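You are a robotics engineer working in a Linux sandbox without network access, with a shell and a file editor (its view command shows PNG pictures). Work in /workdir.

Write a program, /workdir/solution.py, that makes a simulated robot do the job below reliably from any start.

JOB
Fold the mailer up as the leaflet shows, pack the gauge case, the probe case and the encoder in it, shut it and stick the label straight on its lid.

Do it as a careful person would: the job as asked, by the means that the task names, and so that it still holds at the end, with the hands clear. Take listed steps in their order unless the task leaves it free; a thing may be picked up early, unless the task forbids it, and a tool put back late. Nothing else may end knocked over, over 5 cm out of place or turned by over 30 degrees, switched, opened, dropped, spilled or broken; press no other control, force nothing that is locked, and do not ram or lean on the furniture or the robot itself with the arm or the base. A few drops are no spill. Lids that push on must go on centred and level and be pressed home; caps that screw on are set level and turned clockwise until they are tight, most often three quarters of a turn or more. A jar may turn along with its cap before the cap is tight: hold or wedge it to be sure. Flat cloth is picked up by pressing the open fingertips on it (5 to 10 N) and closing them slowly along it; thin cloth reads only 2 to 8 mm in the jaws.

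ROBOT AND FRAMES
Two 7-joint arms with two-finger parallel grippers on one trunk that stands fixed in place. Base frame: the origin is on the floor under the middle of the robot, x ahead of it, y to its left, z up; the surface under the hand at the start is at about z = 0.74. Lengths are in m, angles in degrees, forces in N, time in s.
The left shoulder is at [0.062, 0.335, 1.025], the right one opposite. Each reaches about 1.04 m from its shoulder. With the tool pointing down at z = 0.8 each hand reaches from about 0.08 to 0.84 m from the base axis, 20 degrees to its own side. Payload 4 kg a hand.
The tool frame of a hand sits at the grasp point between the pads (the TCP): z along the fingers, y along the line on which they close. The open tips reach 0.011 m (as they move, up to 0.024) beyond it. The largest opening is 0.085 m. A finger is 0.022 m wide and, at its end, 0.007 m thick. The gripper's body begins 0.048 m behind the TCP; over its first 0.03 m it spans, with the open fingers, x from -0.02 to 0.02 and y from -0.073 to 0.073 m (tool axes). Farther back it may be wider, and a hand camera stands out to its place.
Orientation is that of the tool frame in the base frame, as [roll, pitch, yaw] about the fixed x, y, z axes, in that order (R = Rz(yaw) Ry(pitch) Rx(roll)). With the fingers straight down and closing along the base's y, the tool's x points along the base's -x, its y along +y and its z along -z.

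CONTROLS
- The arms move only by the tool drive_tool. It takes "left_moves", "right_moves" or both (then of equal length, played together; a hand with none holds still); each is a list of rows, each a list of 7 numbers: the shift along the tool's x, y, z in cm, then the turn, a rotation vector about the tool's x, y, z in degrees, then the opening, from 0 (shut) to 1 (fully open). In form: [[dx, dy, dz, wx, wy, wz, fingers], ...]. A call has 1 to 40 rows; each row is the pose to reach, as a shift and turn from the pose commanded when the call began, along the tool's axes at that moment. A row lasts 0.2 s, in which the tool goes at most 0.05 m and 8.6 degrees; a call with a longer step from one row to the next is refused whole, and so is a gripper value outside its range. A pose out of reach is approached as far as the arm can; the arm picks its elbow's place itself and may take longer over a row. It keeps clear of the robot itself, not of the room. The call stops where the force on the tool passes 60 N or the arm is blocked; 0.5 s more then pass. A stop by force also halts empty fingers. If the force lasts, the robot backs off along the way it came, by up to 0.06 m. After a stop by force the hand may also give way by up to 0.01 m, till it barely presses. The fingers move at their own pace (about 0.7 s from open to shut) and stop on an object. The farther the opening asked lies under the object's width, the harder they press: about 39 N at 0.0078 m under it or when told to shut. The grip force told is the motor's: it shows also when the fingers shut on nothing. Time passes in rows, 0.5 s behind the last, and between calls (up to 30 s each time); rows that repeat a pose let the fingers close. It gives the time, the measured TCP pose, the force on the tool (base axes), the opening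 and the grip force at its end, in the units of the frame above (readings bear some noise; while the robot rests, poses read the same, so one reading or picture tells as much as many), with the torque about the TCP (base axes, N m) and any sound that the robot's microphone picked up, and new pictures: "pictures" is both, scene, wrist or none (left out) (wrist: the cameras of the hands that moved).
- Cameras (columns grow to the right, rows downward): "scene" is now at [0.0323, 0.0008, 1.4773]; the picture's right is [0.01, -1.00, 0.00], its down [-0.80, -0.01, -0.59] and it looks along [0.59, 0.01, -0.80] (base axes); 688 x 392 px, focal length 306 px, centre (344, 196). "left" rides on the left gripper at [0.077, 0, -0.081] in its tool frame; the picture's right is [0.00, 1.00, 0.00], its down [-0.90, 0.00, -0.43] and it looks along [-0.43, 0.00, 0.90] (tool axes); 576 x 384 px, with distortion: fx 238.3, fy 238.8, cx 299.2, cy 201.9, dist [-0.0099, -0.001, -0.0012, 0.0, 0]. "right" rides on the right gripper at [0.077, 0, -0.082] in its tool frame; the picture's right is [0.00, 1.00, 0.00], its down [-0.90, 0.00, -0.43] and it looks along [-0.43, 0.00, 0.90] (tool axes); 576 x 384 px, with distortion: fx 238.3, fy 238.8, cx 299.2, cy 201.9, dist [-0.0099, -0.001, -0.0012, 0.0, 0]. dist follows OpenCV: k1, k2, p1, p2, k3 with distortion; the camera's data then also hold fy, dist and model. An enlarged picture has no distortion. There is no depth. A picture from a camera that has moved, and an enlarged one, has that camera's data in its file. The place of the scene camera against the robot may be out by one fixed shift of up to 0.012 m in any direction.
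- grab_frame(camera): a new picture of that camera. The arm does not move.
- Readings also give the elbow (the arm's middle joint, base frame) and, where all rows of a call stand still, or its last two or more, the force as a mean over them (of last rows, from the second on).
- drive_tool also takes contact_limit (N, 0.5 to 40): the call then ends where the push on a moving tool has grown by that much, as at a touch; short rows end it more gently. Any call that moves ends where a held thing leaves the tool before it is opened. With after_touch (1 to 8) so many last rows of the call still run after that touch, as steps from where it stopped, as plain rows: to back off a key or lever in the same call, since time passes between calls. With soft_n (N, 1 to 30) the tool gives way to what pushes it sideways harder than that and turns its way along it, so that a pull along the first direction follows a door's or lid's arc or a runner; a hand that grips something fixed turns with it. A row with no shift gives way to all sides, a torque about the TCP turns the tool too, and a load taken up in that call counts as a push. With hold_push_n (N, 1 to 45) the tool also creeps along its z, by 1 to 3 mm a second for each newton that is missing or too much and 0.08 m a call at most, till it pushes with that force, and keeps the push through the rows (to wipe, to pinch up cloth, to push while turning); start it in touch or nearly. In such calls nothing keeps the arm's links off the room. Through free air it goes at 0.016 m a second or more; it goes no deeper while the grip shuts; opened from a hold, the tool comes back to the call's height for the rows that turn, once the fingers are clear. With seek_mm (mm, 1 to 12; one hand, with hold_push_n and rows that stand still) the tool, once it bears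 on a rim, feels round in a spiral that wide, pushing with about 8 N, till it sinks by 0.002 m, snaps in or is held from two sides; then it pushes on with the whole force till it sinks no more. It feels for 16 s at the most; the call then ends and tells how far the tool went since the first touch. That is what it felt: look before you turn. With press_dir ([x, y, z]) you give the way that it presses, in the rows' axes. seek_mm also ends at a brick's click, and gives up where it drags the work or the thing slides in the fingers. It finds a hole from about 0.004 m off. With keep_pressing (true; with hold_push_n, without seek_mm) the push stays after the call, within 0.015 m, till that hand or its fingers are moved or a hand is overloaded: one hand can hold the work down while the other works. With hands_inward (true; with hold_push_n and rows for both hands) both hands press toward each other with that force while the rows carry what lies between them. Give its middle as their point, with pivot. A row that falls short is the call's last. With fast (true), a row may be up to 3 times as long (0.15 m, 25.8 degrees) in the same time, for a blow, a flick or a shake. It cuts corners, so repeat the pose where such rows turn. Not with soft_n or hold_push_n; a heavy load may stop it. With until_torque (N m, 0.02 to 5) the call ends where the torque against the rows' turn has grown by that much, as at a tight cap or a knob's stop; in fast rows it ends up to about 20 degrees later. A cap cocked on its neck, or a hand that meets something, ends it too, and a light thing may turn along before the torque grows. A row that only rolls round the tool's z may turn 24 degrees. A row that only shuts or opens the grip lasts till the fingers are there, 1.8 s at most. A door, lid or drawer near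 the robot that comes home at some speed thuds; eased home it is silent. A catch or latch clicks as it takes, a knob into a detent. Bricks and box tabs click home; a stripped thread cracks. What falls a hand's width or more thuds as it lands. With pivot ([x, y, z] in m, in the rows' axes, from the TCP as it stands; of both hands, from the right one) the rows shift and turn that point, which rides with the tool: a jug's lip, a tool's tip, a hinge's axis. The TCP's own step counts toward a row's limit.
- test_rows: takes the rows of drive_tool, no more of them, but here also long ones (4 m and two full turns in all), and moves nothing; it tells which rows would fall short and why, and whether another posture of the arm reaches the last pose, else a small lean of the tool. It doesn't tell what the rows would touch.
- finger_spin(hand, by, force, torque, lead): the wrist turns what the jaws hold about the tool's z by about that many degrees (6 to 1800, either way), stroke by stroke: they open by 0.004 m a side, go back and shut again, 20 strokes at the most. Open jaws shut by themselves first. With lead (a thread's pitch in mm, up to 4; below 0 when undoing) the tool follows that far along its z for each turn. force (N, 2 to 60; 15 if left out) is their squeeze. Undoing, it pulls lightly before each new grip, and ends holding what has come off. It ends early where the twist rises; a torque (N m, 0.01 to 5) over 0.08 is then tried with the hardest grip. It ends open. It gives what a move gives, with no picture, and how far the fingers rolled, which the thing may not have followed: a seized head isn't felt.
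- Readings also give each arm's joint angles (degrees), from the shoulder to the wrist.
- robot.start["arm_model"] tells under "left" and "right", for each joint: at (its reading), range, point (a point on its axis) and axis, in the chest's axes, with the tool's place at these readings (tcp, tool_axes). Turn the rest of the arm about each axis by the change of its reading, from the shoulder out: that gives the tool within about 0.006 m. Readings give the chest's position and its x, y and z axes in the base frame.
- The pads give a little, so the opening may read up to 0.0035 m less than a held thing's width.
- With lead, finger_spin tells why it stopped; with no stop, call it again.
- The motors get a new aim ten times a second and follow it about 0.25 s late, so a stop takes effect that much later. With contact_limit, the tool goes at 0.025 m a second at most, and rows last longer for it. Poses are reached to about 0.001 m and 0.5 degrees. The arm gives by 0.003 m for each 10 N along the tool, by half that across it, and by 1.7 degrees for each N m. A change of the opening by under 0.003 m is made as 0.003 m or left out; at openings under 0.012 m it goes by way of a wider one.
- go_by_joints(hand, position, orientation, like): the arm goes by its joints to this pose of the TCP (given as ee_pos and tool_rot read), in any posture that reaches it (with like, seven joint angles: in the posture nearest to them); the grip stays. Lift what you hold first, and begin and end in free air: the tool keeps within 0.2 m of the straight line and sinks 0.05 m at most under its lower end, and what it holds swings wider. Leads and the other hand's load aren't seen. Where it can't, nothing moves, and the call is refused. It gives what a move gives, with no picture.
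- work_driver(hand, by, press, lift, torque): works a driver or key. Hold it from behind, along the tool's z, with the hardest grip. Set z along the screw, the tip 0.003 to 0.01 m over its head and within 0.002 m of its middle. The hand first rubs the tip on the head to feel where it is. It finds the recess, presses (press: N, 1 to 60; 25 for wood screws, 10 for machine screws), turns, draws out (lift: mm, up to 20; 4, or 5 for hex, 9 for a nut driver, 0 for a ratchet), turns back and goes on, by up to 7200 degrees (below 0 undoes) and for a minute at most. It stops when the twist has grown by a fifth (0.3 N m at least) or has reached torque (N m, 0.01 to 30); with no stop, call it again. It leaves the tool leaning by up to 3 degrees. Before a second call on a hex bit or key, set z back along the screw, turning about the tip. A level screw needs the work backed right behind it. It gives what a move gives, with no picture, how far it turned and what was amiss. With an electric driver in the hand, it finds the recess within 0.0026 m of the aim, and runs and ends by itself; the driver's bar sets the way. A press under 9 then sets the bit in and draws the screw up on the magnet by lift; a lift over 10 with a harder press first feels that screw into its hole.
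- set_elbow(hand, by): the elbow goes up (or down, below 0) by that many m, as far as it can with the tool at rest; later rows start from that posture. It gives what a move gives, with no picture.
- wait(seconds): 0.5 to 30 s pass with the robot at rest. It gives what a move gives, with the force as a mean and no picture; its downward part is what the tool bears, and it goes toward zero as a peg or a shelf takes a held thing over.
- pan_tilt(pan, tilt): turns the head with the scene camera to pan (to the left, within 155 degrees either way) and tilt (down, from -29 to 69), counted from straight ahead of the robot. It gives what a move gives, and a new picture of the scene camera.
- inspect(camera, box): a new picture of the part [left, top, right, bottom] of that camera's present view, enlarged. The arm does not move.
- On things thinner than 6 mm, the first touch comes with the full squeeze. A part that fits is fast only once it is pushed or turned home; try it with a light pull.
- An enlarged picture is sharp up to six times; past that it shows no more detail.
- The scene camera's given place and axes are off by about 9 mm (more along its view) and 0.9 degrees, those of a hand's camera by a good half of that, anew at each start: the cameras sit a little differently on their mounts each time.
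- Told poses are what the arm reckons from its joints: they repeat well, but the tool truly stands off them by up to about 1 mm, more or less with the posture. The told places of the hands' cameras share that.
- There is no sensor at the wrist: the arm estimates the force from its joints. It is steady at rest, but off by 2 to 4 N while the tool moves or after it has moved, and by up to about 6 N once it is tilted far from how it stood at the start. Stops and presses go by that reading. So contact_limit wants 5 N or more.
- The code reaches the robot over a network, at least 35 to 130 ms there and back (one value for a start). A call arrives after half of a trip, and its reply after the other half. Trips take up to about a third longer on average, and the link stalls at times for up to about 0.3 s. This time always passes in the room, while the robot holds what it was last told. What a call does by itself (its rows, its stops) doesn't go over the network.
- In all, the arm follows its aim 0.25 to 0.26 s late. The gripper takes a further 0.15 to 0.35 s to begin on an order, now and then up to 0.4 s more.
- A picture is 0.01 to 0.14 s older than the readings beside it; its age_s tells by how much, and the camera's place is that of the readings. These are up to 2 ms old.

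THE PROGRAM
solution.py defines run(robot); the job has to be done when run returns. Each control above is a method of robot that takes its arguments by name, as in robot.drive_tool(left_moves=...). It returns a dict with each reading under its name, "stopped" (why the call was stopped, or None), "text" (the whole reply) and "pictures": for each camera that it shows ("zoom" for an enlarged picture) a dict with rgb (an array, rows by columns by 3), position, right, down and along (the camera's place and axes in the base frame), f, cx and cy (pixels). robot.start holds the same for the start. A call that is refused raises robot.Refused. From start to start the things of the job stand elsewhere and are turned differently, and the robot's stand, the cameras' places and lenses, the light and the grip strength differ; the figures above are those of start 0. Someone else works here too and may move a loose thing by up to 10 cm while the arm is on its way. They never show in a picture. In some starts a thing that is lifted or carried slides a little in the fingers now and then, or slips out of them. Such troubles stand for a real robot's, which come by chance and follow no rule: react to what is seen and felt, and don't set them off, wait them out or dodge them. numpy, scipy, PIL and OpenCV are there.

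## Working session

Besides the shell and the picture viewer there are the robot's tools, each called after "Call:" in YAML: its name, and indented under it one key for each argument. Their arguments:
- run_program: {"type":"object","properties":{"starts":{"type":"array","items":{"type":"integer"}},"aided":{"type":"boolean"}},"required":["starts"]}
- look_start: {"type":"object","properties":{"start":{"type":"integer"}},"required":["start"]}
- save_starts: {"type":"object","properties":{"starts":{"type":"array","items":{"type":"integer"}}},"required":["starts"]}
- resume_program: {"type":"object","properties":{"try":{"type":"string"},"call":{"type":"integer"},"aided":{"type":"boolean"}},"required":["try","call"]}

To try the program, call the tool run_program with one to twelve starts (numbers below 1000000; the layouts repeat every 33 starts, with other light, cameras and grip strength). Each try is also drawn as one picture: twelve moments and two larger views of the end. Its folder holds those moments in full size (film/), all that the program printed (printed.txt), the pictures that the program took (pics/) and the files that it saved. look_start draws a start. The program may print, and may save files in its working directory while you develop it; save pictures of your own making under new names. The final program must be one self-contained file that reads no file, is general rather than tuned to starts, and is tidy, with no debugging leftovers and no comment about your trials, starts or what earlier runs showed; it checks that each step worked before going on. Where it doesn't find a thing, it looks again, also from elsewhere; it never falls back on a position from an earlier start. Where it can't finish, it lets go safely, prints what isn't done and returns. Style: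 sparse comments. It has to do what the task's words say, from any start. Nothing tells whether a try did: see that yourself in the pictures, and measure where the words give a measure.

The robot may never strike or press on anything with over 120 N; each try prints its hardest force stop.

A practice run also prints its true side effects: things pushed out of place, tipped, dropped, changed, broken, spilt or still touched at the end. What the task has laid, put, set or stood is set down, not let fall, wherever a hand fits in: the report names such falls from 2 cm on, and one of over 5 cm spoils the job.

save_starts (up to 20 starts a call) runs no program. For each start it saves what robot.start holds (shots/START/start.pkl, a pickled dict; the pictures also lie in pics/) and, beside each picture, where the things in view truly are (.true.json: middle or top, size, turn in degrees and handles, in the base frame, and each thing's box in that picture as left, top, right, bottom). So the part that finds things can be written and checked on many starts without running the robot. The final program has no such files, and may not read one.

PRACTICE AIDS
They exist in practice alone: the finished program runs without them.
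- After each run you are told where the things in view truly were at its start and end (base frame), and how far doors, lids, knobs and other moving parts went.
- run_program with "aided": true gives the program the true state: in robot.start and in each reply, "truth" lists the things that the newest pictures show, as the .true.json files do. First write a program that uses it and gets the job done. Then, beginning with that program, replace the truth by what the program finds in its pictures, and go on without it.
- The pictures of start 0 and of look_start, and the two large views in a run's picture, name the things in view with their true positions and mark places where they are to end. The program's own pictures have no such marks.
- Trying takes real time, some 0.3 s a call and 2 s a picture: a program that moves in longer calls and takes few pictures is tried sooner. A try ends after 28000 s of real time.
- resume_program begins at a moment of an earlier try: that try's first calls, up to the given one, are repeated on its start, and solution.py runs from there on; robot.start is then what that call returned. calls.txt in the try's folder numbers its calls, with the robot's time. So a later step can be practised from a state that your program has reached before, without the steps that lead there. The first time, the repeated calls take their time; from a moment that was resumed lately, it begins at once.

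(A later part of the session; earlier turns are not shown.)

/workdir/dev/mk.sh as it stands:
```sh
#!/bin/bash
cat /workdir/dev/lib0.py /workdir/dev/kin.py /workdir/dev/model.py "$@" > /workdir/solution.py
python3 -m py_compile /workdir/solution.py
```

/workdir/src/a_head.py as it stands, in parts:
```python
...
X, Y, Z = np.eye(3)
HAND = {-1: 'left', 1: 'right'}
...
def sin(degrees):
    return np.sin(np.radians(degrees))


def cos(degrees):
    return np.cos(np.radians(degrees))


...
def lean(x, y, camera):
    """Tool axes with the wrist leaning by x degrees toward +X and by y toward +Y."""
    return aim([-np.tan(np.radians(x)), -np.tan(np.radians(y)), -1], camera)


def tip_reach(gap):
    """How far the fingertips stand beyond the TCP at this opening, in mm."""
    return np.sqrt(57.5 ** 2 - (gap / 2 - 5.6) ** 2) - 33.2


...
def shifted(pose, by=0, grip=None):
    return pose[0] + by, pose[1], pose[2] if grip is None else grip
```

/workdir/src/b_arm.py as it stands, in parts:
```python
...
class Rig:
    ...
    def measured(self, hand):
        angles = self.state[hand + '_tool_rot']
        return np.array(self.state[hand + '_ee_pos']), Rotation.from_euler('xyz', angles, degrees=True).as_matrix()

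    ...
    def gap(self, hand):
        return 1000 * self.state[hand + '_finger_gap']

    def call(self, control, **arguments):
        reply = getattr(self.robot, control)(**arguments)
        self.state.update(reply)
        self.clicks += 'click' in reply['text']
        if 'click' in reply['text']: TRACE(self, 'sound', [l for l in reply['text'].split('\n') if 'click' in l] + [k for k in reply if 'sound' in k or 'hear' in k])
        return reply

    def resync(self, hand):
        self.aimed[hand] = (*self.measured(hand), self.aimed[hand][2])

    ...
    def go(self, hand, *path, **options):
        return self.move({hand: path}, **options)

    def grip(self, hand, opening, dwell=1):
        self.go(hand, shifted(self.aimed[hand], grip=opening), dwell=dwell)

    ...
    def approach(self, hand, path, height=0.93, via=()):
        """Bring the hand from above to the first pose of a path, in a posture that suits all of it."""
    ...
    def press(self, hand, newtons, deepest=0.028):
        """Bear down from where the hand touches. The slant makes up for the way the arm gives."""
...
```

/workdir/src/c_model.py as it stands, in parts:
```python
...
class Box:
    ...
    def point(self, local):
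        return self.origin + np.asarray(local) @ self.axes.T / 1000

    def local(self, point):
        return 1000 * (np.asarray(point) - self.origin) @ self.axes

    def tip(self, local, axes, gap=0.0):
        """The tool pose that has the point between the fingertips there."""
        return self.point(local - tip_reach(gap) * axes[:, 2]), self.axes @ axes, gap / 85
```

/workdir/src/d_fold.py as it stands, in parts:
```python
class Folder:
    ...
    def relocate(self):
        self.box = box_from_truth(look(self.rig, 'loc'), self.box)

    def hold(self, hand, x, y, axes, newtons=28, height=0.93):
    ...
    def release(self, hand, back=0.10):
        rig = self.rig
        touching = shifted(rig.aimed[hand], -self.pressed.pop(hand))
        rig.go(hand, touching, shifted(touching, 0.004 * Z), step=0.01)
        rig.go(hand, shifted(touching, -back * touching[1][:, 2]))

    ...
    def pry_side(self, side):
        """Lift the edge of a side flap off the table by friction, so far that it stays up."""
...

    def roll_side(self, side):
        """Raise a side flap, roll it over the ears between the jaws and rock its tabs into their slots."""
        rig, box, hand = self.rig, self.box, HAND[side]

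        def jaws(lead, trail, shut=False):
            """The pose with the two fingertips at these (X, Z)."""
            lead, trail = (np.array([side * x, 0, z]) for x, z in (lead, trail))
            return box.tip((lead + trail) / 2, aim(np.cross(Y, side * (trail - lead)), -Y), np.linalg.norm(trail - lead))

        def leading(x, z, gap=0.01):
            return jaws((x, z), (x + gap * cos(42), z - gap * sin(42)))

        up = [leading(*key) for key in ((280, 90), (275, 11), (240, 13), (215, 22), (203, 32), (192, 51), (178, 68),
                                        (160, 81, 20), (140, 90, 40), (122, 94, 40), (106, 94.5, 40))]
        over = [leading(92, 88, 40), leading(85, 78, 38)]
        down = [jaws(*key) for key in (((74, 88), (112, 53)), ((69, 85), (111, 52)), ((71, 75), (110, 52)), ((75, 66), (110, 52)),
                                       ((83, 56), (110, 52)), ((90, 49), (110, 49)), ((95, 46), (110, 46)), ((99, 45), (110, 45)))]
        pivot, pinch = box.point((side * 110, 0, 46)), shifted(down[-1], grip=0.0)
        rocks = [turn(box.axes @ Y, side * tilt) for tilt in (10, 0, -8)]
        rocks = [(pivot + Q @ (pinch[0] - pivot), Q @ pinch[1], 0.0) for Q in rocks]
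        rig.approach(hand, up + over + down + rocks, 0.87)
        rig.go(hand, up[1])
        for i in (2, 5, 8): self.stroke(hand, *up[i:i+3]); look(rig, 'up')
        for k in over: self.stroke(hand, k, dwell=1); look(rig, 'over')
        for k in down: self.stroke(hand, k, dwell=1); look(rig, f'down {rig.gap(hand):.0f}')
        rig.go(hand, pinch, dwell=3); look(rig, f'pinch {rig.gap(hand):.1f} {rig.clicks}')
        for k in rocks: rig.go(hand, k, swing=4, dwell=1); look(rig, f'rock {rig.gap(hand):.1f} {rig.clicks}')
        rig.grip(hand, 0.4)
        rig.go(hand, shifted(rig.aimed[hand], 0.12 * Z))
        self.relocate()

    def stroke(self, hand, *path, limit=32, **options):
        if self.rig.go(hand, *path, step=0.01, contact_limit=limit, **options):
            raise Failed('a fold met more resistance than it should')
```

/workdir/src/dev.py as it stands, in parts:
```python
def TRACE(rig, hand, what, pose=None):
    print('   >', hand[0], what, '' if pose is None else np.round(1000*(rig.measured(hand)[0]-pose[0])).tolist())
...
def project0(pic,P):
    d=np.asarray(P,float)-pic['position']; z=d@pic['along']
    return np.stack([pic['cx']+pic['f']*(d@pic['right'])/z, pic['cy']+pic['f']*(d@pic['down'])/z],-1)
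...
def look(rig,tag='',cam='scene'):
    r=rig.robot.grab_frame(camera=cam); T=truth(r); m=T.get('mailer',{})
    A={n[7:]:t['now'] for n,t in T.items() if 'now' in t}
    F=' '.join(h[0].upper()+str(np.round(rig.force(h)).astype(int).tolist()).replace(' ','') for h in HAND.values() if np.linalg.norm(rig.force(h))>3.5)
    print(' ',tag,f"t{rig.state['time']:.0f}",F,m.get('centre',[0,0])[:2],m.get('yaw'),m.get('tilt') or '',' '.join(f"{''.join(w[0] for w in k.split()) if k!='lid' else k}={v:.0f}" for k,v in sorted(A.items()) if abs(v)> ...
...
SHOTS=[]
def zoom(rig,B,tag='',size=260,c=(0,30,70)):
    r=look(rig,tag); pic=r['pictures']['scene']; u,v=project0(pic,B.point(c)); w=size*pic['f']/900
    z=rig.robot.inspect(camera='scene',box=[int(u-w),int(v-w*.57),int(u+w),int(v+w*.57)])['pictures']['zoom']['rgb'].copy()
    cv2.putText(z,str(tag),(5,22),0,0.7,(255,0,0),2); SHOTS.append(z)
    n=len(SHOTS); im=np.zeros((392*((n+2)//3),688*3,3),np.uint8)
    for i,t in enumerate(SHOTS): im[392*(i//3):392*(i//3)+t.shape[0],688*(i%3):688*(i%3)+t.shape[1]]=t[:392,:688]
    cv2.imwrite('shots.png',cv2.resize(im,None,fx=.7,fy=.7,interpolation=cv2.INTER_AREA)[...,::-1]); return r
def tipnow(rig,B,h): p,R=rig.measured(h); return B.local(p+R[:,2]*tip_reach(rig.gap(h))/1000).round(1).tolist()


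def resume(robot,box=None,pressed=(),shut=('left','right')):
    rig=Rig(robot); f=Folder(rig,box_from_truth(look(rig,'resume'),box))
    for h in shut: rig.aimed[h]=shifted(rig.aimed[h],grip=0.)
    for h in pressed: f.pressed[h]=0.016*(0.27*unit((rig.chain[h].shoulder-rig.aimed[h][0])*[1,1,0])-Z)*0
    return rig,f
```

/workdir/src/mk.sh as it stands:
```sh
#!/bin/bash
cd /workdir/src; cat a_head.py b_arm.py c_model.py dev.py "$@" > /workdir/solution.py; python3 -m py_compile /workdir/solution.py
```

```bash
cd /workdir; cut -c1-110 runs/034_start9/calls.txt | sed -n '144,152p'; cat > src/t1.py <<'EOF'

def run(robot):
    rig,f=resume(robot,pressed=['left'])
    box,side,hand=f.box,1,'right'; self=f
    def lead_now():
        p,R=rig.measured(hand); g=rig.gap(hand); c=p+R[:,2]*tip_reach(g)/1000
        return box.local(c).round(0)[[0,2]].astype(int).tolist(), round(g,1), rig.clicks
    ax=lean(0,0,-Y)
    for z in (40,35,30):
        s=rig.go(hand,shifted(box.tip((105,0,z),ax,9),grip=0),step=.01,dwell=1,contact_limit=35); look(rig,f'C {z} {lead_now()}')
    for z in (42,34,26,20,14,8,3):
        s=rig.go(hand,box.tip((105,0,z),ax,13),step=.01,dwell=2,contact_limit=35); look(rig,f'B {z} {lead_now()} {s}')
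        if s: break
    rig.grip(hand,0,3); look(rig,f'shut {lead_now()}')
    rig.grip(hand, 0.25)
    rig.go(hand, shifted(rig.aimed[hand], 0.12 * Z)); look(rig,'rolled')
EOF
src/mk.sh d_fold.py t1.py
```

```text
144 285.7 s grab_frame
145 287.2 s drive_tool
146 287.3 s grab_frame
147 288.9 s drive_tool
148 289.0 s grab_frame
149 290.4 s drive_tool
150 290.5 s grab_frame
151 291.9 s drive_tool
152 292.0 s grab_frame
```

Call:
resume_program:
  try: "034_start9"
  call: 148
  aided: true

```text
start 9: the program ran to its end; ended at 307 s after 26 calls; force stops 0; side effects: pk mailer is still touched; picture: runs/035_start9/film.png
truly, at the start (base frame, m): mailer middle [0.535, 0.012, 0.741], turned -88.0 degrees; gauge case middle [0.569, 0.414, 0.748], turned -107.0 degrees; mailer inside top [0.539, 0.012, 0.743], turned -88.0 degrees; probe case middle [0.703, 0.259, 0.748], turned -161.0 degrees; encoder middle [0.857, 0.192, 0.748], turned 159.0 degrees; label middle [0.756, -0.344, 0.815], turned -51.0 degrees; mailer right front ear middle [0.438, -0.128, 0.741], turned to -0.0 degrees (shut 90.0, open 0.0); mailer left front ear middle [0.427, 0.142, 0.741], turned to -0.0 degrees (shut 90.0, open 0.0); mailer right wall top middle [0.543, -0.175, 0.741], turned to 0.0 degrees (shut 90.0, open 0.0); mailer right outer wall middle [0.541, -0.134, 0.741], turned to -0.0 degrees (shut 90.0, open 0.0); mailer right inner wall middle [0.545, -0.215, 0.741], turned to 0.0 degrees (shut 90.0, open 0.0); mailer left wall top middle [0.527, 0.198, 0.741], turned to 0.0 degrees (shut 90.0, open 0.0); mailer left inner wall middle [0.525, 0.239, 0.741], turned to 0.0 degrees (shut 90.0, open 0.0); mailer left outer wall middle [0.529, 0.157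, 0.741], turned to -0.0 degrees (shut 90.0, open 0.0); mailer front wall middle [0.431, 0.007, 0.741], turned to 0.0 degrees (shut 90.0, open 0.0); mailer right back ear middle [0.643, -0.119, 0.741], turned to 0.0 degrees (shut 90.0, open 0.0)
truly, at the end (base frame, m): mailer middle [0.532, 0.013, 0.741], turned -89.0 degrees; gauge case middle [0.569, 0.414, 0.748], turned -107.0 degrees; mailer inside top [0.536, 0.013, 0.743], turned -89.0 degrees; probe case middle [0.703, 0.259, 0.748], turned -161.0 degrees; label middle [0.756, -0.344, 0.815], turned -51.0 degrees; mailer right inner wall middle [0.533, -0.107, 0.817], turned to 75.9 degrees (shut 90.0, open 0.0); mailer left front ear middle [0.494, 0.118, 0.778], turned to 89.2 degrees (shut 90.0, open 0.0); mailer left back ear middle [0.57, 0.119, 0.78], turned to 89.0 degrees (shut 90.0, open 0.0); mailer front wall middle [0.465, 0.013, 0.779], turned to 89.9 degrees (shut 90.0, open 0.0); mailer back wall middle [0.601, 0.014, 0.779], turned to 85.6 degrees (shut 90.0, open 0.0); mailer right lid wing middle [0.613, -0.111, 0.881], turned to 0.1 degrees (shut 90.0, open 0.0); mailer right wall top middle [0.533, -0.142, 0.804], turned to 36.4 degrees (shut 90.0, open 0.0); mailer left outer wall middle [0.53, 0.159, 0.742], turned to 0.1 degrees (shut 90.0, open 0.0); mailer right back ear middle [0.572, -0.094, 0.78], turned to 85.7 degrees (shut 90.0, open 0.0); mailer right front ear middle [0.496, -0.093, 0.778], turned to 89.0 degrees (shut 90.0, open 0.0); mailer right outer wall middle [0.533, -0.119, 0.771], turned to 51.4 degrees (shut 90.0, open 0.0)
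truly, parts that move: mailer right front ear turns from 90 (shut) to 0 (open) degrees: -0 at the start, -0 to 90.1 on the way, 89 at the end; mailer left front ear turns from 90 (shut) to 0 (open) degrees: -0 at the start, -0 to 89.2 on the way, 89.2 at the end; mailer right wall top turns from 90 (shut) to 0 (open) degrees: 0 at the start, 0 to 68.6 on the way, 36.4 at the end; mailer right outer wall turns from 90 (shut) to 0 (open) degrees: -0 at the start, -0 to 90.4 on the way, 51.4 at the end; mailer right inner wall turns from 90 (shut) to 0 (open) degrees: 0 at the start, 0 to 134.9 on the way, 75.9 at the end; mailer left wall top turns from 90 (shut) to 0 (open) degrees: 0 at the start, 0 to 0 on the way, 0 at the end; mailer left inner wall turns from 90 (shut) to 0 (open) degrees: 0 at the start, 0 to 0 on the way, 0 at the end; mailer left outer wall turns from 90 (shut) to 0 (open) degrees: -0 at the start, -0 to 0.1 on the way, 0.1 at the end
  resume t289 L[-2,1,27] R[-1,1,4] [0.532, 0.014] -90.0  bw=86 fw=90 riw=124 row=90 rwt=56
  C 40 ([105, 46], 8.8, 0) t290 L[-1,1,27] R[-4,1,13] [0.532, 0.014] -90.0  bw=86 fw=90 riw=121 row=90 rwt=58
  C 35 ([105, 45], 9.2, 0) t291 L[-1,1,26] R[-6,-1,22] [0.532, 0.014] -89.0  bw=86 fw=90 riw=120 row=90 rwt=59
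  C 30 ([105, 45], 9.2, 0) t292 L[0,1,26] R[-9,-3,32] [0.532, 0.014] -89.0  bw=86 fw=90 riw=120 row=90 rwt=60
  B 42 ([103, 40], 13.1, 0) None t294 L[-2,1,27] R[0,4,-1] [0.532, 0.014] -89.0  bw=86 fw=90 riw=124 row=90 rwt=49
  B 34 ([103, 34], 13.1, 0) None t295 L[-2,1,27] R[0,2,2] [0.532, 0.014] -89.0  bw=86 fw=90 riw=123 row=90 rwt=51
  B 26 ([103, 25], 13.1, 0) None t296 L[-2,1,27] R[1,3,3] [0.532, 0.014] -89.0  bw=86 fw=90 riw=123 row=90 rwt=52
  B 20 ([104, 19], 13.1, 0) None t298 L[-2,1,27] R[0,2,3] [0.532, 0.014] -89.0  bw=86 fw=90 riw=122 row=90 rwt=54
  B 14 ([104, 13], 13.1, 0) None t299 L[-2,1,27] R[0,2,3] [0.532, 0.013] -89.0  bw=86 fw=90 riw=122 row=90 rwt=55
  B 8 ([103, 9], 13.1, 0) None t301 L[-1,1,27] R[-1,2,7] [0.532, 0.013] -89.0  bw=86 fw=90 riw=122 row=90 rwt=55
  B 3 ([103, 8], 13.1, 0) None t302 L[-1,1,27] R[-3,0,15] [0.532, 0.013] -89.0  bw=86 fw=90 riw=111 row=90 rwt=66
  shut ([105, 7], 9.2, 0) t304 L[-2,1,28] R[0,-3,14] [0.532, 0.013] -89.0  bw=86 fw=90 riw=111 row=90 rwt=69
  rolled t307 L[-2,0,26] [0.532, 0.013] -89.0  bw=86 fw=90 riw=76 row=51 rwt=36
```

```bash
cd /workdir; cut -c1-110 runs/035_start9/calls.txt | tail -12; cat > src/t1.py <<'EOF'

def run(robot):
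    rig,f=resume(robot,pressed=['left'],shut=['left'])
    box,side,hand=f.box,1,'right'; self=f
    def lead_now():
        p,R=rig.measured(hand); g=rig.gap(hand); c=p+R[:,2]*tip_reach(g)/1000
        return box.local(c).round(1)[[0,2]].tolist(), round(g,1), rig.clicks
    ax=lean(0,0,-Y)
    for z in (0,-3,-6,-9):
        s=rig.go(hand,box.tip((105,0,z),ax,13),step=.01,dwell=2); look(rig,f'B {z} {lead_now()} {s}')
        if s or rig.clicks: break
    rig.grip(hand,0,3); look(rig,f'shut {lead_now()}'); print(rig.state['text'])
    rig.grip(hand, 0.25)
    rig.go(hand, shifted(rig.aimed[hand], 0.12 * Z)); look(rig,'rolled')
EOF
src/mk.sh d_fold.py t1.py
```

```text
163 298.0 s grab_frame
164 299.3 s drive_tool
165 299.4 s grab_frame
166 300.6 s drive_tool
167 300.7 s grab_frame
168 301.9 s drive_tool
169 301.9 s grab_frame
170 303.7 s drive_tool
171 303.8 s grab_frame
172 305.6 s drive_tool
173 307.1 s drive_tool
174 307.2 s grab_frame
```

Call:
resume_program:
  try: "035_start9"
  call: 167
  aided: true

```text
start 9: the program ran to its end; ended at 312 s after 14 calls; force stops 0; side effects: pk mailer is still touched; picture: runs/036_start9/film.png
truly, at the start (base frame, m): mailer middle [0.535, 0.012, 0.741], turned -88.0 degrees; gauge case middle [0.569, 0.414, 0.748], turned -107.0 degrees; mailer inside top [0.539, 0.012, 0.743], turned -88.0 degrees; probe case middle [0.703, 0.259, 0.748], turned -161.0 degrees; encoder middle [0.857, 0.192, 0.748], turned 159.0 degrees; label middle [0.756, -0.344, 0.815], turned -51.0 degrees; mailer right front ear middle [0.438, -0.128, 0.741], turned to -0.0 degrees (shut 90.0, open 0.0); mailer left front ear middle [0.427, 0.142, 0.741], turned to -0.0 degrees (shut 90.0, open 0.0); mailer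 right wall top middle [0.543, -0.175, 0.741], turned to 0.0 degrees (shut 90.0, open 0.0); mailer right outer wall middle [0.541, -0.134, 0.741], turned to -0.0 degrees (shut 90.0, open 0.0); mailer right inner wall middle [0.545, -0.215, 0.741], turned to 0.0 degrees (shut 90.0, open 0.0); mailer left wall top middle [0.527, 0.198, 0.741], turned to 0.0 degrees (shut 90.0, open 0.0); mailer left inner wall middle [0.525, 0.239, 0.741], turned to 0.0 degrees (shut 90.0, open 0.0); mailer left outer wall middle [0.529, 0.157, 0.741], turned to -0.0 degrees (shut 90.0, open 0.0); mailer front wall middle [0.431, 0.007, 0.741], turned to 0.0 degrees (shut 90.0, open 0.0); mailer right back ear middle [0.643, -0.119, 0.741], turned to 0.0 degrees (shut 90.0, open 0.0)
truly, at the end (base frame, m): mailer middle [0.532, 0.013, 0.741], turned -89.0 degrees; gauge case middle [0.569, 0.414, 0.748], turned -107.0 degrees; mailer inside top [0.536, 0.013, 0.743], turned -89.0 degrees; probe case middle [0.703, 0.259, 0.748], turned -161.0 degrees; label middle [0.756, -0.344, 0.815], turned -51.0 degrees; mailer right inner wall middle [0.533, -0.106, 0.816], turned to 75.7 degrees (shut 90.0, open 0.0); mailer left front ear middle [0.494, 0.118, 0.778], turned to 89.2 degrees (shut 90.0, open 0.0); mailer left back ear middle [0.57, 0.119, 0.78], turned to 89.0 degrees (shut 90.0, open 0.0); mailer front wall middle [0.465, 0.013, 0.779], turned to 89.8 degrees (shut 90.0, open 0.0); mailer back wall middle [0.601, 0.014, 0.779], turned to 85.6 degrees (shut 90.0, open 0.0); mailer right lid wing middle [0.613, -0.111, 0.881], turned to 0.1 degrees (shut 90.0, open 0.0); mailer right wall top middle [0.533, -0.142, 0.804], turned to 38.6 degrees (shut 90.0, open 0.0); mailer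 right front ear middle [0.496, -0.093, 0.778], turned to 89.0 degrees (shut 90.0, open 0.0); mailer right outer wall middle [0.533, -0.119, 0.771], turned to 51.5 degrees (shut 90.0, open 0.0); mailer left outer wall middle [0.53, 0.159, 0.742], turned to 0.1 degrees (shut 90.0, open 0.0); mailer lid middle [0.612, 0.014, 0.881], turned to -2.2 degrees (shut 90.0, open 0.0)
truly, parts that move: mailer right front ear turns from 90 (shut) to 0 (open) degrees: -0 at the start, -0 to 90.1 on the way, 89 at the end; mailer left front ear turns from 90 (shut) to 0 (open) degrees: -0 at the start, -0 to 89.2 on the way, 89.2 at the end; mailer right wall top turns from 90 (shut) to 0 (open) degrees: 0 at the start, 0 to 72 on the way, 38.6 at the end; mailer right outer wall turns from 90 (shut) to 0 (open) degrees: -0 at the start, -0 to 90.4 on the way, 51.5 at the end; mailer right inner wall turns from 90 (shut) to 0 (open) degrees: 0 at the start, 0 to 124 on the way, 75.7 at the end; mailer left wall top turns from 90 (shut) to 0 (open) degrees: 0 at the start, -0.1 to 0 on the way, -0.1 at the end; mailer left inner wall turns from 90 (shut) to 0 (open) degrees: 0 at the start, 0 to 0 on the way, 0 at the end; mailer left outer wall turns from 90 (shut) to 0 (open) degrees: -0 at the start, -0 to 0.1 on the way, 0.1 at the end
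  resume t301 L[-1,1,27] R[-1,2,7] [0.532, 0.013] -89.0  bw=86 fw=90 lid=-2 riw=122 row=90 rwt=55
  B 0 ([103.0, 7.1], 13.1, 0) None t302 L[-1,0,27] R[-3,2,19] [0.532, 0.013] -89.0  bw=86 fw=90 lid=-2 riw=107 row=90 rwt=69
  B -3 ([102.9, 7.0], 13.1, 0) None t303 L[-1,0,26] R[-4,1,24] [0.532, 0.013] -89.0  bw=86 fw=90 lid=-2 riw=107 row=90 rwt=69
  B -6 ([102.9, 6.9], 13.1, 0) None t304 L[-1,0,26] R[-6,0,29] [0.532, 0.013] -89.0  bw=86 fw=90 lid=-2 riw=107 row=90 rwt=70
  B -9 ([102.9, 6.8], 13.1, 0) None t306 L[0,0,26] R[-7,-2,35] [0.532, 0.013] -89.0  bw=86 fw=90 lid=-2 riw=107 row=90 rwt=70
  shut ([105.0, 6.7], 9.5, 0) t308 L[0,0,26] R[-7,-3,35] [0.532, 0.013] -89.0  bw=86 fw=90 lid=-2 riw=108 row=90 rwt=72
time: 307.6
left_ee_pos: [0.5305, 0.0556, 0.7682]
left_tool_rot: [174.6, 15.3, 89.9]
left_wrist_force: [-0.4, 0.3, 25.9]
left_mean force: [-0.48, 0.36, 26.03]
left_moment: [0.35, -0.18, 0.35]
left_finger_gap: 0.0
left_grip_force: 30.3
left_joint angles: [23.4, 45.4, -0.1, 98.8, 153.6, -27.1, 88.6]
left_elbow: [0.3371, 0.2161, 1.32]
right_ee_pos: [0.5337, -0.0912, 0.771]
right_tool_rot: [-179.1, 0.4, -179.7]
right_wrist_force: [-6.8, -3.4, 35.0]
right_mean force: [-6.82, -2.67, 35.13]
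right_moment: [-0.56, 0.0, -0.02]
right_finger_gap: 0.0095
right_grip_force: 23.9
right_joint angles: [3.3, 57.3, -44.1, 86.8, -133.5, -55.8, -61.6]
right_elbow: [0.4109, -0.3168, 1.2561]
right joints allow a turn about the tool's z of: [140.0, -250.0]
chest position: [-0.0011, -0.0, 1.025]
chest axes: [[1.0, 0.0, 0.0012], [0.0, 1.0, 0.0], [-0.0012, 0.0, 1.0]]
head pan, tilt: [0.6, 50.5]
  rolled t311 L[-1,0,27] [0.532, 0.013] -89.0  bw=86 fw=90 lid=-2 riw=76 row=52 rwt=39
```

```bash
cd /workdir; cut -c1-200 runs/018_start9/printed.txt | tail -22; cut -c1-200 runs/017_start9/printed.txt | tail -14; grep -il click runs/01[78]*/* 2>/dev/null; python3 - <<'EOF'
import json
for t in json.load(open('shots/9/pics/000_scene.true.json')) if isinstance(json.load(open('shots/9/pics/000_scene.true.json')),list) else json.load(open('shots/9/pics/000_scene.true.json'))['things']:
    if 'right' in t['name'] and ('inner' in t['name'] or 'top' in t['name']) or t['name'] in('mailer','mailer inside'): print(t)
EOF
```

```text
   ([-1.6, 2.3, 5.7], 0.0124, None, [104.2, -0.9, 49.5]) [0.537, 0.014, 0.741] -88.0  fw=87 lfe=-35 rfe=90 riw=101 row=90 rwt=73
   ([0.2, 3.9, 8.3], 0.0137, None, [103.7, -0.7, 50.2]) [0.537, 0.014, 0.741] -88.0  fw=87 lfe=-35 rfe=90 riw=106 row=90 rwt=66
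   ([-0.1, 5.6, 5.4], 0.016, None, [102.5, -0.8, 51.3]) [0.537, 0.014, 0.741] -88.0  fw=87 lfe=-35 rfe=90 riw=112 row=89 rwt=54
   ([0.6, 7.2, 7.3], 0.0184, None, [101.8, -0.7, 52.5]) [0.537, 0.013, 0.741] -88.0  fw=87 lfe=-35 rfe=90 riw=122 row=90 rwt=38
   ([0.8, 2.5, 8.2], 0.0137, None, [103.9, -0.8, 51.3]) [0.537, 0.013, 0.741] -88.0  fw=87 lfe=-35 rfe=90 riw=114 row=90 rwt=58
   ([-0.7, -2.8, 9.2], 0.0095, None, [105.6, -0.7, 49.9]) [0.537, 0.013, 0.741] -88.0  fw=87 lfe=-35 rfe=90 riw=109 row=90 rwt=71
   ([-2.7, -6.6, 12.1], 0.0121, None, [106.5, -0.7, 49.4]) [0.537, 0.013, 0.741] -88.0  fw=87 lfe=-35 rfe=90 riw=101 row=90 rwt=80
   done [0.537, 0.013, 0.741] -88.0  fw=87 lfe=-35 rfe=90 riw=102 row=90 rwt=78
   [-1.3 -2.3  0.4] [0.536, 0.014, 0.741] -88.0  fw=87 lfe=-35 rfe=90 riw=31 row=82 rwt=45
    [0.537, 0.014, 0.741] -88.0  fw=87 lfe=-35 rfe=90 riw=19 rwt=25
  stage right best 0.10 now 8.35 [[-37, 47, -71, 83, 27, 71, 151], [3, 53, -43, 84, 40, 58, 126]]
    [0.537, 0.014, 0.741] -88.0  fw=87 lfe=-35 rfe=90 riw=26 row=88 rwt=38
   ([-1.4, -2.2, 0.6], 0.0536, None) [0.537, 0.014, 0.741] -88.0  fw=87 lfe=-35 rfe=90 riw=33 row=90 rwt=49
   ([-1.1, -1.0, 2.1], 0.0461, None) [0.537, 0.014, 0.741] -88.0  fw=87 lfe=-35 rfe=90 riw=38 row=90 rwt=61
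   ([-1.8, 0.5, 2.9], 0.038, None) [0.537, 0.014, 0.741] -88.0  fw=87 lfe=-35 rfe=90 riw=37 row=90 rwt=76
   ([-1.3, 0.2, 3.1], 0.0275, None) [0.537, 0.014, 0.741] -88.0  fw=87 lfe=-35 rfe=90 riw=37 row=90 rwt=99
   ([-0.2, 0.9, 4.9], 0.0203, None) [0.537, 0.014, 0.741] -88.0  fw=87 lfe=-35 rfe=90 riw=56 row=90 rwt=99
   ([0.3, 2.1, 5.9], 0.018, None) [0.537, 0.014, 0.741] -88.0  fw=87 lfe=-35 rfe=90 riw=64 row=89 rwt=98
   ([-1.3, 2.8, 6.5], 0.0173, None) [0.537, 0.014, 0.741] -88.0  fw=87 lfe=-35 rfe=90 riw=70 row=89 rwt=94
None [-0.3  1.9  8. ] 0.0173
   pinch [0.537, 0.014, 0.741] -88.0  fw=87 lfe=-35 rfe=90 riw=71 row=89 rwt=93
   done [0.537, 0.014, 0.741] -88.0  fw=87 lfe=-35 rfe=89 riw=39 row=50 rwt=56
{'name': 'mailer', 'centre': [0.535, 0.012, 0.741], 'size': [0.216, 0.133, 0.003], 'yaw': -88.0, 'tilt': 0, 'foot_top_z': [0.74, 0.743], 'box': [304, 207, 378, 245]}
{'name': 'mailer inside', 'top': [0.539, 0.012, 0.743], 'size': [0.172, 0.106], 'yaw': -88.0}
{'name': 'mailer right wall top', 'centre': [0.543, -0.175, 0.741], 'moves': 'turns', 'axis': [-1.0, -0.04, 0.0], 'pivot': [0.543, -0.172, 0.741], 'now': 0.0, 'shut_open': [90.0, 0.0], 'box': [397, 207, 406, 241]}
{'name': 'mailer right inner wall', 'centre': [0.545, -0.215, 0.741], 'handles': [[0.546, -0.245, 0.741]], 'moves': 'turns', 'axis': [-1.0, -0.04, 0.0], 'pivot': [0.543, -0.178, 0.741], 'now': 0.0, 'shut_open': [90.0, 0.0], 'box': [399, 207, 430, 241]}
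```

```bash
cd /workdir; cut -c1-110 runs/018_start9/calls.txt | tail -22 | tr '\n' ';'; ls runs/018_start9; ls dev; grep -n "rock\|for t in\|for a in" dev/e*.py | tail -8
```

```text
96 134.5 s drive_tool;97 134.6 s grab_frame;98 136.2 s drive_tool;99 136.2 s grab_frame;100 138.1 s drive_tool;101 138.2 s grab_frame;102 139.6 s drive_tool;103 139.7 s grab_frame;104 141.1 s drive_tool;105 141.1 s grab_frame;106 142.6 s drive_tool;107 142.7 s grab_frame;108 144.3 s drive_tool;109 144.4 s grab_frame;110 145.9 s drive_tool;111 146.0 s grab_frame;112 147.4 s drive_tool;113 147.5 s grab_frame;114 149.5 s drive_tool;115 150.9 s drive_tool;116 150.9 s grab_frame;117 151.0 s inspect;calls.txt
film
film.png
pics
printed.txt
shots.png
solution.py
e1.py
e10.py
e11.py
e2.py
e3.py
e4.py
e5.py
e6.py
e7.py
e8.py
e9.py
fold.py
kin.py
lib0.py
mk.sh
model.py
roll.py
dev/e5.py:17:        for a in (2,5,8,10):
dev/e7.py:16:    path=[face(108.4+(148.6-min(a,20)*.05)*cd(a),153.6*sd(a)-1-min(a,30)*.2) for a in (0,3,7,12,18,25,35,45)]
dev/e8.py:6:    path=[K(B,at(wall(-1,a),75-7,30)+[0,-11,-2.5-max(0,a-35)*.4],V) for a in (0,5,10,20,30,40,50,60)]
dev/e8.py:8:    path+=[K(B,push(wall(-1,a),62,30,RT(a)),RT(a)) for a in range(80,121,10)]
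dev/e8.py:12:    b.move(right=[K(B,push(wall(-1,a),62,30,RT(a)),RT(a)) for a in (135,150,165)],step=0.012,hold=1)
dev/e8.py:13:    for a in (170,175,180):
dev/e8.py:15:    b.move(right=[K(B,push(wall(-1,a),62,30,RT(a)),RT(a)) for a in range(160,59,-20)]+[K(B,(30,-120,110),V)]); zoom(b,B,'front up')
dev/e9.py:6:    for t in (6,12,18,24,12,0,-8):
```

```bash
cd /workdir; cut -c1-110 runs/036_start9/calls.txt | tail -8 | tr '\n' ';'; cat >> src/dev.py <<'EOF'


def peek(rig,B,cam,c,size,tag=''):
    pic=rig.robot.grab_frame(camera=cam)['pictures'][cam]; P=B.point(c); u,v=project0(pic,P); w=size/1000*pic['f']/((P-pic['position'])@pic['along'])
    H,W=pic['rgb'].shape[:2]; h=w*H/W; u=np.clip(u,w,W-w); v=np.clip(v,h,H-h)
    z=rig.robot.inspect(camera=cam,box=[int(u-w),int(v-h),int(u+w),int(v+h)])['pictures']['zoom']['rgb'].copy()
    cv2.putText(z,str(tag),(5,22),0,0.7,(255,0,0),2); SHOTS.append(z)
    n=len(SHOTS); im=np.zeros((392*((n+2)//3),688*min(n,3),3),np.uint8)
    for i,t in enumerate(SHOTS): im[392*(i//3):392*(i//3)+t.shape[0],688*(i%3):688*(i%3)+t.shape[1]]=t[:392,:688]
    cv2.imwrite('shots.png',cv2.resize(im,None,fx=.7,fy=.7,interpolation=cv2.INTER_AREA)[...,::-1])
EOF
cat > src/t1.py <<'EOF'

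def run(robot):
    rig,f=resume(robot,pressed=['left'],shut=['left','right'])
    box,side,hand=f.box,1,'right'; self=f
    def lead_now():
        p,R=rig.measured(hand); g=rig.gap(hand); c=p+R[:,2]*tip_reach(g)/1000
        return box.local(c).round(1)[[0,2]].tolist(), round(g,1), rig.clicks
    peek(rig,box,'left',(101,40,8),30,'a'); peek(rig,box,'scene',(101,0,30),70,'a'); peek(rig,box,'right',(101,-40,40),70,'a')
    for x,t in ((105,0),(109,-3),(112,-6),(102,3),(105,0)):
        ax=lean(t,0,-Y)
        s=rig.go(hand,shifted(box.tip((x,0,-5),ax,9),grip=0),step=.01,dwell=2); look(rig,f'B {x} {lead_now()} {s}')
    peek(rig,box,'left',(101,40,8),30,'b')
    rig.grip(hand, 0.25)
    rig.go(hand, shifted(rig.aimed[hand], 0.12 * Z)); look(rig,'rolled')
    peek(rig,box,'left',(101,40,8),30,'c'); peek(rig,box,'right',(101,34,3),20,'c')
EOF
src/mk.sh d_fold.py t1.py
```

```text
174 304.6 s grab_frame;175 305.7 s drive_tool;176 305.8 s grab_frame;177 307.6 s drive_tool;178 307.7 s grab_frame;179 309.9 s drive_tool;180 311.4 s drive_tool;181 311.5 s grab_frame;
```

Call:
resume_program:
  try: "036_start9"
  call: 178
  aided: true

```text
start 9: the program ran to its end; ended at 319 s after 26 calls; force stops 0; side effects: pk mailer is still touched; picture: runs/037_start9/film.png
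truly, at the start (base frame, m): mailer middle [0.535, 0.012, 0.741], turned -88.0 degrees; gauge case middle [0.569, 0.414, 0.748], turned -107.0 degrees; mailer inside top [0.539, 0.012, 0.743], turned -88.0 degrees; probe case middle [0.703, 0.259, 0.748], turned -161.0 degrees; encoder middle [0.857, 0.192, 0.748], turned 159.0 degrees; label middle [0.756, -0.344, 0.815], turned -51.0 degrees; mailer right front ear middle [0.438, -0.128, 0.741], turned to -0.0 degrees (shut 90.0, open 0.0); mailer left front ear middle [0.427, 0.142, 0.741], turned to -0.0 degrees (shut 90.0, open 0.0); mailer right wall top middle [0.543, -0.175, 0.741], turned to 0.0 degrees (shut 90.0, open 0.0); mailer right outer wall middle [0.541, -0.134, 0.741], turned to -0.0 degrees (shut 90.0, open 0.0); mailer right inner wall middle [0.545, -0.215, 0.741], turned to 0.0 degrees (shut 90.0, open 0.0); mailer left wall top middle [0.527, 0.198, 0.741], turned to 0.0 degrees (shut 90.0, open 0.0); mailer left inner wall middle [0.525, 0.239, 0.741], turned to 0.0 degrees (shut 90.0, open 0.0); mailer left outer wall middle [0.529, 0.157, 0.741], turned to -0.0 degrees (shut 90.0, open 0.0); mailer front wall middle [0.431, 0.007, 0.741], turned to 0.0 degrees (shut 90.0, open 0.0); mailer right back ear middle [0.643, -0.119, 0.741], turned to 0.0 degrees (shut 90.0, open 0.0)
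truly, at the end (base frame, m): mailer middle [0.532, 0.013, 0.741], turned -89.0 degrees; gauge case middle [0.569, 0.414, 0.748], turned -107.0 degrees; mailer inside top [0.536, 0.014, 0.743], turned -89.0 degrees; probe case middle [0.703, 0.259, 0.748], turned -161.0 degrees; label middle [0.756, -0.344, 0.815], turned -51.0 degrees; mailer right wall top middle [0.533, -0.092, 0.817], turned to 90.2 degrees (shut 90.0, open 0.0); mailer left front ear middle [0.494, 0.118, 0.778], turned to 89.2 degrees (shut 90.0, open 0.0); mailer left back ear middle [0.568, 0.119, 0.779], turned to 89.0 degrees (shut 90.0, open 0.0); mailer front wall middle [0.465, 0.013, 0.779], turned to 89.9 degrees (shut 90.0, open 0.0); mailer right lid wing middle [0.608, -0.111, 0.882], turned to 0.1 degrees (shut 90.0, open 0.0); mailer right outer wall middle [0.533, -0.095, 0.779], turned to 89.6 degrees (shut 90.0, open 0.0); mailer right inner wall middle [0.533, -0.088, 0.779], turned to 89.3 degrees (shut 90.0, open 0.0); mailer back wall middle [0.6, 0.014, 0.779], turned to 87.9 degrees (shut 90.0, open 0.0); mailer right front ear middle [0.497, -0.092, 0.778], turned to 89.6 degrees (shut 90.0, open 0.0); mailer left outer wall middle [0.53, 0.159, 0.742], turned to 0.1 degrees (shut 90.0, open 0.0); mailer lid middle [0.606, 0.014, 0.881], turned to -2.4 degrees (shut 90.0, open 0.0)
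truly, parts that move: mailer right front ear turns from 90 (shut) to 0 (open) degrees: -0 at the start, -0 to 90 on the way, 89.6 at the end; mailer left front ear turns from 90 (shut) to 0 (open) degrees: -0 at the start, -0 to 89.2 on the way, 89.2 at the end; mailer right wall top turns from 90 (shut) to 0 (open) degrees: 0 at the start, 0 to 91.4 on the way, 90.2 at the end; mailer right outer wall turns from 90 (shut) to 0 (open) degrees: -0 at the start, -0 to 90.3 on the way, 89.6 at the end; mailer right inner wall turns from 90 (shut) to 0 (open) degrees: 0 at the start, 0 to 121.5 on the way, 89.3 at the end; mailer left wall top turns from 90 (shut) to 0 (open) degrees: 0 at the start, -0.1 to 0 on the way, -0.1 at the end; mailer left inner wall turns from 90 (shut) to 0 (open) degrees: 0 at the start, 0 to 0 on the way, 0 at the end; mailer left outer wall turns from 90 (shut) to 0 (open) degrees: -0 at the start, -0 to 0.1 on the way, 0.1 at the end
  resume t308 L[0,0,26] R[-7,-4,35] [0.532, 0.013] -89.0  bw=86 fw=90 lid=-2 riw=108 row=90 rwt=72
   > s ['heard: click, click', 'heard'] 
  B 105 ([105.1, 5.7], 9.5, 1) None t310 L[0,0,26] R[-9,-5,54] [0.532, 0.013] -89.0  bw=86 fw=90 lid=-2 riw=99 row=90 rwt=81
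  B 109 ([105.2, 5.3], 9.5, 1) None t311 L[0,0,25] R[-9,-4,52] [0.532, 0.013] -89.0  bw=87 fw=90 lid=-2 riw=92 row=90 rwt=88
  B 112 ([105.4, 5.1], 9.5, 1) None t312 L[0,0,26] R[-10,-2,50] [0.532, 0.013] -89.0  bw=87 fw=90 lid=-2 riw=90 row=90 rwt=90
  B 102 ([104.8, 5.2], 9.2, 1) None t314 L[0,0,26] R[-8,-5,50] [0.532, 0.013] -89.0  bw=87 fw=90 lid=-2 riw=89 row=90 rwt=91
  B 105 ([105.0, 5.2], 9.2, 1) None t315 L[0,0,26] R[-9,-5,52] [0.532, 0.014] -89.0  bw=87 fw=90 lid=-2 riw=89 row=90 rwt=91
  rolled t319 L[-1,1,27] [0.532, 0.013] -89.0  bw=88 fw=90 lid=-2 riw=89 row=90 rwt=90
```

```bash
cd /workdir
python3 - <<'EOF'
import re
s=open('/workdir/src/d_fold.py').read()
a=s.index("    def roll_side"); b=s.index("    def stroke")
s=s[:a]+'''    def roll_side(self, side):
        """Raise a side flap, roll it over the ears between the jaws and press its tabs home with the palm."""
        rig, box, hand = self.rig, self.box, HAND[side]

        def leading(x, z, gap=0.0, tilt=42):
            """The pose with the inner fingertip at this X and Z."""
            middle = side * (x + gap / 2 * cos(tilt)), 0, z - gap / 2 * sin(tilt)
            return box.tip(middle, lean(side * tilt, 0, -Y), gap)

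        up = [leading(*key) for key in ((280, 90), (275, 11), (240, 13), (215, 22), (203, 32), (192, 51), (178, 68),
                                        (160, 81, 20), (140, 90, 40), (122, 94, 40), (106, 94.5, 40))]
        over = [leading(*key) for key in ((92, 88, 40), (84, 78, 38), (82, 70, 36, 38), (85, 62, 30, 30), (89, 55, 24, 18),
                                          (94, 50, 18, 6), (98, 44, 14, 0), (98, 12, 14, 0))]
        rig.approach(hand, up + over, 0.87)
        rig.go(hand, up[1])
        self.stroke(hand, *up[2:]); look(rig, 'up')
        self.stroke(hand, *over, dwell=1); look(rig, 'over')
        rig.grip(hand, 10 / 85); look(rig, f'gap {rig.gap(hand)} {tipnow(rig,box,hand)}')
        for n in (20, 28, 36, 44, 50):
            rig.press(hand, n); look(rig, f'{n} {tipnow(rig,box,hand)}')
        rig.resync(hand)
        rig.grip(hand, 0.25)
        rig.go(hand, shifted(rig.aimed[hand], 0.12 * Z))
        self.relocate()

'''+s[b:]
open('/workdir/src/d_fold.py','w').write(s)
s=open('/workdir/src/b_arm.py').read()
s=s.replace("""        self.clicks += 'click' in reply['text']
        if 'click' in reply['text']: TRACE(self, 'sound', [l for l in reply['text'].split('\\n') if 'click' in l] + [k for k in reply if 'sound' in k or 'hear' in k])
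""","""        self.clicks += str(reply.get('heard')).count('click')
        if reply.get('heard'): TRACE(self, 'sound', reply['heard'])
""")
open('/workdir/src/b_arm.py','w').write(s)
EOF
cat > src/t1.py <<'EOF'

def run(robot):
    rig,f=resume(robot,pressed=['left'],shut=['left'])
    f.release('left',.15)
    f.hold('right',35,-2,lean(15,-4,X),height=.9)
    f.pry_side(-1); f.roll_side(-1); f.release('right',.15); zoom(rig,f.box,'rolled',200)
EOF
src/mk.sh d_fold.py t1.py; tail -3 runs/037_start9/calls.txt
```

```text
202 319.0 s inspect
203 319.2 s grab_frame
204 319.2 s inspect
```

View /workdir/runs/037_start9/shots.png

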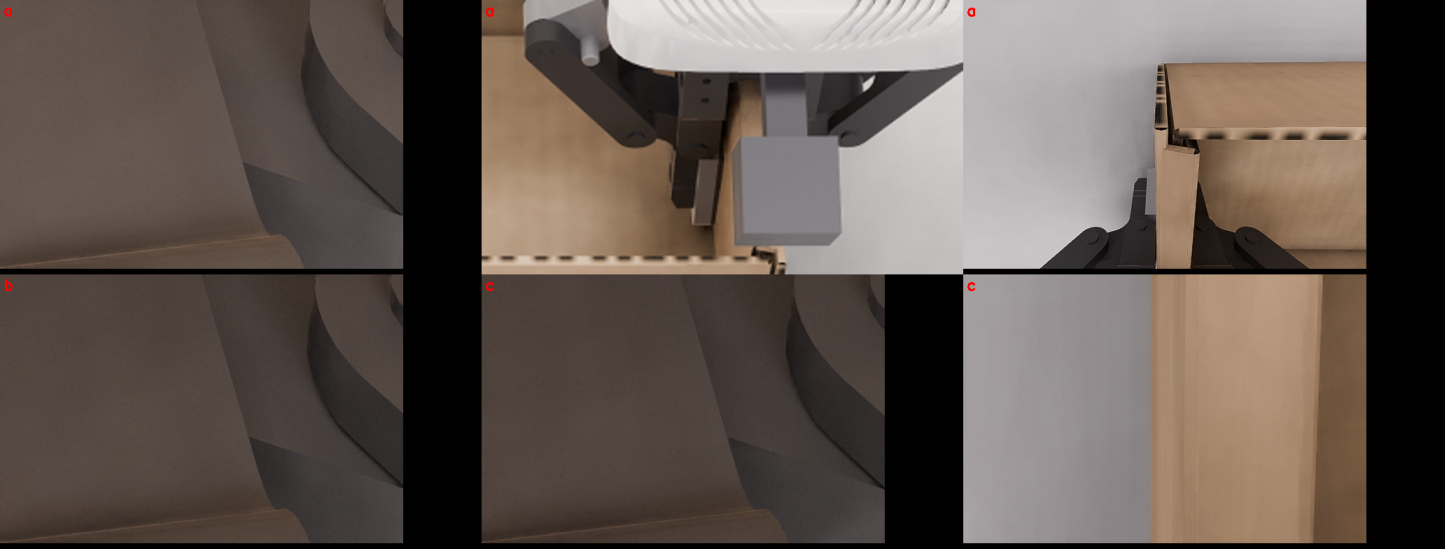

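Call:
resume_program:
  try: "037_start9"
  call: 204
  aided: true

```text
start 9: the program crashed; ended at 385 s after 25 calls; force stops 0; side effects: pk mailer is still touched; pk mailer left side is still touched; pk mailer left inner is still touched; picture: runs/038_start9/film.png
truly, at the start (base frame, m): mailer middle [0.535, 0.012, 0.741], turned -88.0 degrees; gauge case middle [0.569, 0.414, 0.748], turned -107.0 degrees; mailer inside top [0.539, 0.012, 0.743], turned -88.0 degrees; probe case middle [0.703, 0.259, 0.748], turned -161.0 degrees; encoder middle [0.857, 0.192, 0.748], turned 159.0 degrees; label middle [0.756, -0.344, 0.815], turned -51.0 degrees; mailer right front ear middle [0.438, -0.128, 0.741], turned to -0.0 degrees (shut 90.0, open 0.0); mailer left front ear middle [0.427, 0.142, 0.741], turned to -0.0 degrees (shut 90.0, open 0.0); mailer right wall top middle [0.543, -0.175, 0.741], turned to 0.0 degrees (shut 90.0, open 0.0); mailer right outer wall middle [0.541, -0.134, 0.741], turned to -0.0 degrees (shut 90.0, open 0.0); mailer right inner wall middle [0.545, -0.215, 0.741], turned to 0.0 degrees (shut 90.0, open 0.0); mailer left wall top middle [0.527, 0.198, 0.741], turned to 0.0 degrees (shut 90.0, open 0.0); mailer left inner wall middle [0.525, 0.239, 0.741], turned to 0.0 degrees (shut 90.0, open 0.0); mailer left outer wall middle [0.529, 0.157, 0.741], turned to -0.0 degrees (shut 90.0, open 0.0); mailer front wall middle [0.431, 0.007, 0.741], turned to 0.0 degrees (shut 90.0, open 0.0); mailer right back ear middle [0.643, -0.119, 0.741], turned to 0.0 degrees (shut 90.0, open 0.0)
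truly, at the end (base frame, m): mailer middle [0.53, 0.014, 0.742], turned -89.0 degrees; gauge case middle [0.569, 0.414, 0.748], turned -107.0 degrees; mailer inside top [0.534, 0.014, 0.743], turned -89.0 degrees; probe case middle [0.703, 0.259, 0.748], turned -161.0 degrees; label middle [0.756, -0.344, 0.815], turned -51.0 degrees; mailer left wall top middle [0.529, 0.119, 0.817], turned to 94.2 degrees (shut 90.0, open 0.0); mailer left inner wall middle [0.529, 0.105, 0.781], turned to 69.5 degrees (shut 90.0, open 0.0); mailer left outer wall middle [0.529, 0.123, 0.78], turned to 89.3 degrees (shut 90.0, open 0.0); mailer left back ear middle [0.566, 0.119, 0.779], turned to 89.5 degrees (shut 90.0, open 0.0); mailer left front ear middle [0.492, 0.118, 0.778], turned to 89.6 degrees (shut 90.0, open 0.0); mailer right inner wall middle [0.531, -0.088, 0.78], turned to 89.4 degrees (shut 90.0, open 0.0); mailer right outer wall middle [0.531, -0.095, 0.779], turned to 89.6 degrees (shut 90.0, open 0.0); mailer front wall middle [0.463, 0.013, 0.779], turned to 89.5 degrees (shut 90.0, open 0.0); mailer right wall top middle [0.531, -0.092, 0.817], turned to 90.0 degrees (shut 90.0, open 0.0); mailer back wall middle [0.598, 0.015, 0.779], turned to 88.2 degrees (shut 90.0, open 0.0); mailer lid middle [0.604, 0.014, 0.881], turned to -2.9 degrees (shut 90.0, open 0.0)
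truly, parts that move: mailer right front ear turns from 90 (shut) to 0 (open) degrees: -0 at the start, -0 to 90 on the way, 89.6 at the end; mailer left front ear turns from 90 (shut) to 0 (open) degrees: -0 at the start, -0 to 89.6 on the way, 89.6 at the end; mailer right wall top turns from 90 (shut) to 0 (open) degrees: 0 at the start, 0 to 91.4 on the way, 90 at the end; mailer right outer wall turns from 90 (shut) to 0 (open) degrees: -0 at the start, -0 to 90.3 on the way, 89.6 at the end; mailer right inner wall turns from 90 (shut) to 0 (open) degrees: 0 at the start, 0 to 108.1 on the way, 89.4 at the end; mailer left wall top turns from 90 (shut) to 0 (open) degrees: 0 at the start, -0.1 to 94.2 on the way, 94.2 at the end; mailer left inner wall turns from 90 (shut) to 0 (open) degrees: 0 at the start, -0.1 to 69.5 on the way, 69.5 at the end; mailer left outer wall turns from 90 (shut) to 0 (open) degrees: -0 at the start, -0 to 89.3 on the way, 89.3 at the end
  resume t319 L[-1,1,27] [0.532, 0.013] -89.0  bw=88 fw=90 lid=-2 riw=89 row=90 rwt=90
   > r direct 0.0 
  loc t330 R[0,-2,28] [0.53, 0.015] -89.0  bw=88 fw=90 lid=-3 riw=89 row=90 rwt=90
   > l by joints 0.0 0.0 
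   > l travel missed [1.0, -0.0, -16.0]
  pried t355 R[-1,-4,29] [0.529, 0.013] -89.0  bw=88 fw=90 liw=58 low=8 lwt=12 riw=89 row=90 rwt=90
  loc t357 R[-1,-3,28] [0.529, 0.013] -89.0  bw=88 fw=90 liw=26 lid=-3 riw=89 row=90 rwt=90
   > l by joints 1.8 1.8 
  up t380 R[-1,-3,28] [0.529, 0.014] -89.0  bw=88 fw=90 liw=46 low=83 riw=89 row=90 rwt=90
   > l stopped in row 15 (left hand): the force on the tool changed by as much as was asked; the commanded pose now lies on the row's line, as far along as the tool got [3.0, -3.0, 31.0]
Traceback (most recent call last):
  File "solution.py", line 591, in run
    f.pry_side(-1); f.roll_side(-1); f.release('right',.15); zoom(rig,f.box,'rolled',200)
                    ~~~~~~~~~~~^^^^
  File "solution.py", line 573, in roll_side
    self.stroke(hand, *over, dwell=1); look(rig, 'over')
    ~~~~~~~~~~~^^^^^^^^^^^^^^^^^^^^^^
  File "solution.py", line 584, in stroke
    raise Failed('a fold met more resistance than it should')
<run_path>.Failed: a fold met more resistance than it should
```

```bash
cd /workdir; tail -6 runs/038_start9/calls.txt | tr '\n' ';'; python3 - <<'EOF'
s=open('/workdir/src/d_fold.py').read()
a=s.index("        up = [leading(*key)"); b=s.index("        rig.grip(hand, 10 / 85)")
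s=s[:a]+'''        def astride(tilt, depth, slack=0.0):
            """The pose with the fingertips on both legs of the fold, this far below its ridge."""
            middle = side * (105 - depth * sin(tilt)), 0, 78 - depth * cos(tilt)
            return box.tip(middle, lean(side * tilt, 0, -Y), 9.5 + slack + 2 * depth * sin(tilt) / cos(tilt))

        up = [leading(*key) for key in ((280, 90), (275, 11), (240, 13), (215, 22), (203, 32), (192, 51), (178, 68),
                                        (160, 81, 20), (140, 90, 40), (122, 94, 40), (106, 94.5, 40), (92, 88, 40), (84, 78, 38))]
        over = [astride(*key) for key in ((36, 22), (29, 28), (22, 37), (15, 49), (10, 61), (6, 61), (3, 59), (0, 57, 4.5), (0, 66, 4.5))]
        if not skip:
            rig.approach(hand, up + over, 0.87)
            rig.go(hand, up[1])
            self.stroke(hand, *up[2:]); look(rig, 'up')
        else: self.stroke(hand, *up[-2:])
        for k in over: self.stroke(hand, k, dwell=1); look(rig, f'over {rig.gap(hand):.0f} {tipnow(rig,box,hand)}')
'''+s[b:]
s=s.replace("def roll_side(self, side):","def roll_side(self, side, skip=False):").replace("(20, 28, 36, 44, 50)","(24, 36, 48)")
open('/workdir/src/d_fold.py','w').write(s)
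EOF
cat > src/t1.py <<'EOF'

def run(robot):
    rig,f=resume(robot,pressed=['right'],shut=['right'])
    f.roll_side(-1,True); f.release('right',.15); zoom(rig,f.box,'rolled',200)
EOF
src/mk.sh d_fold.py t1.py
```

```text
224 369.5 s go_by_joints;225 371.4 s drive_tool;226 372.6 s drive_tool;227 380.5 s drive_tool;228 380.6 s grab_frame;229 384.8 s drive_tool;
```

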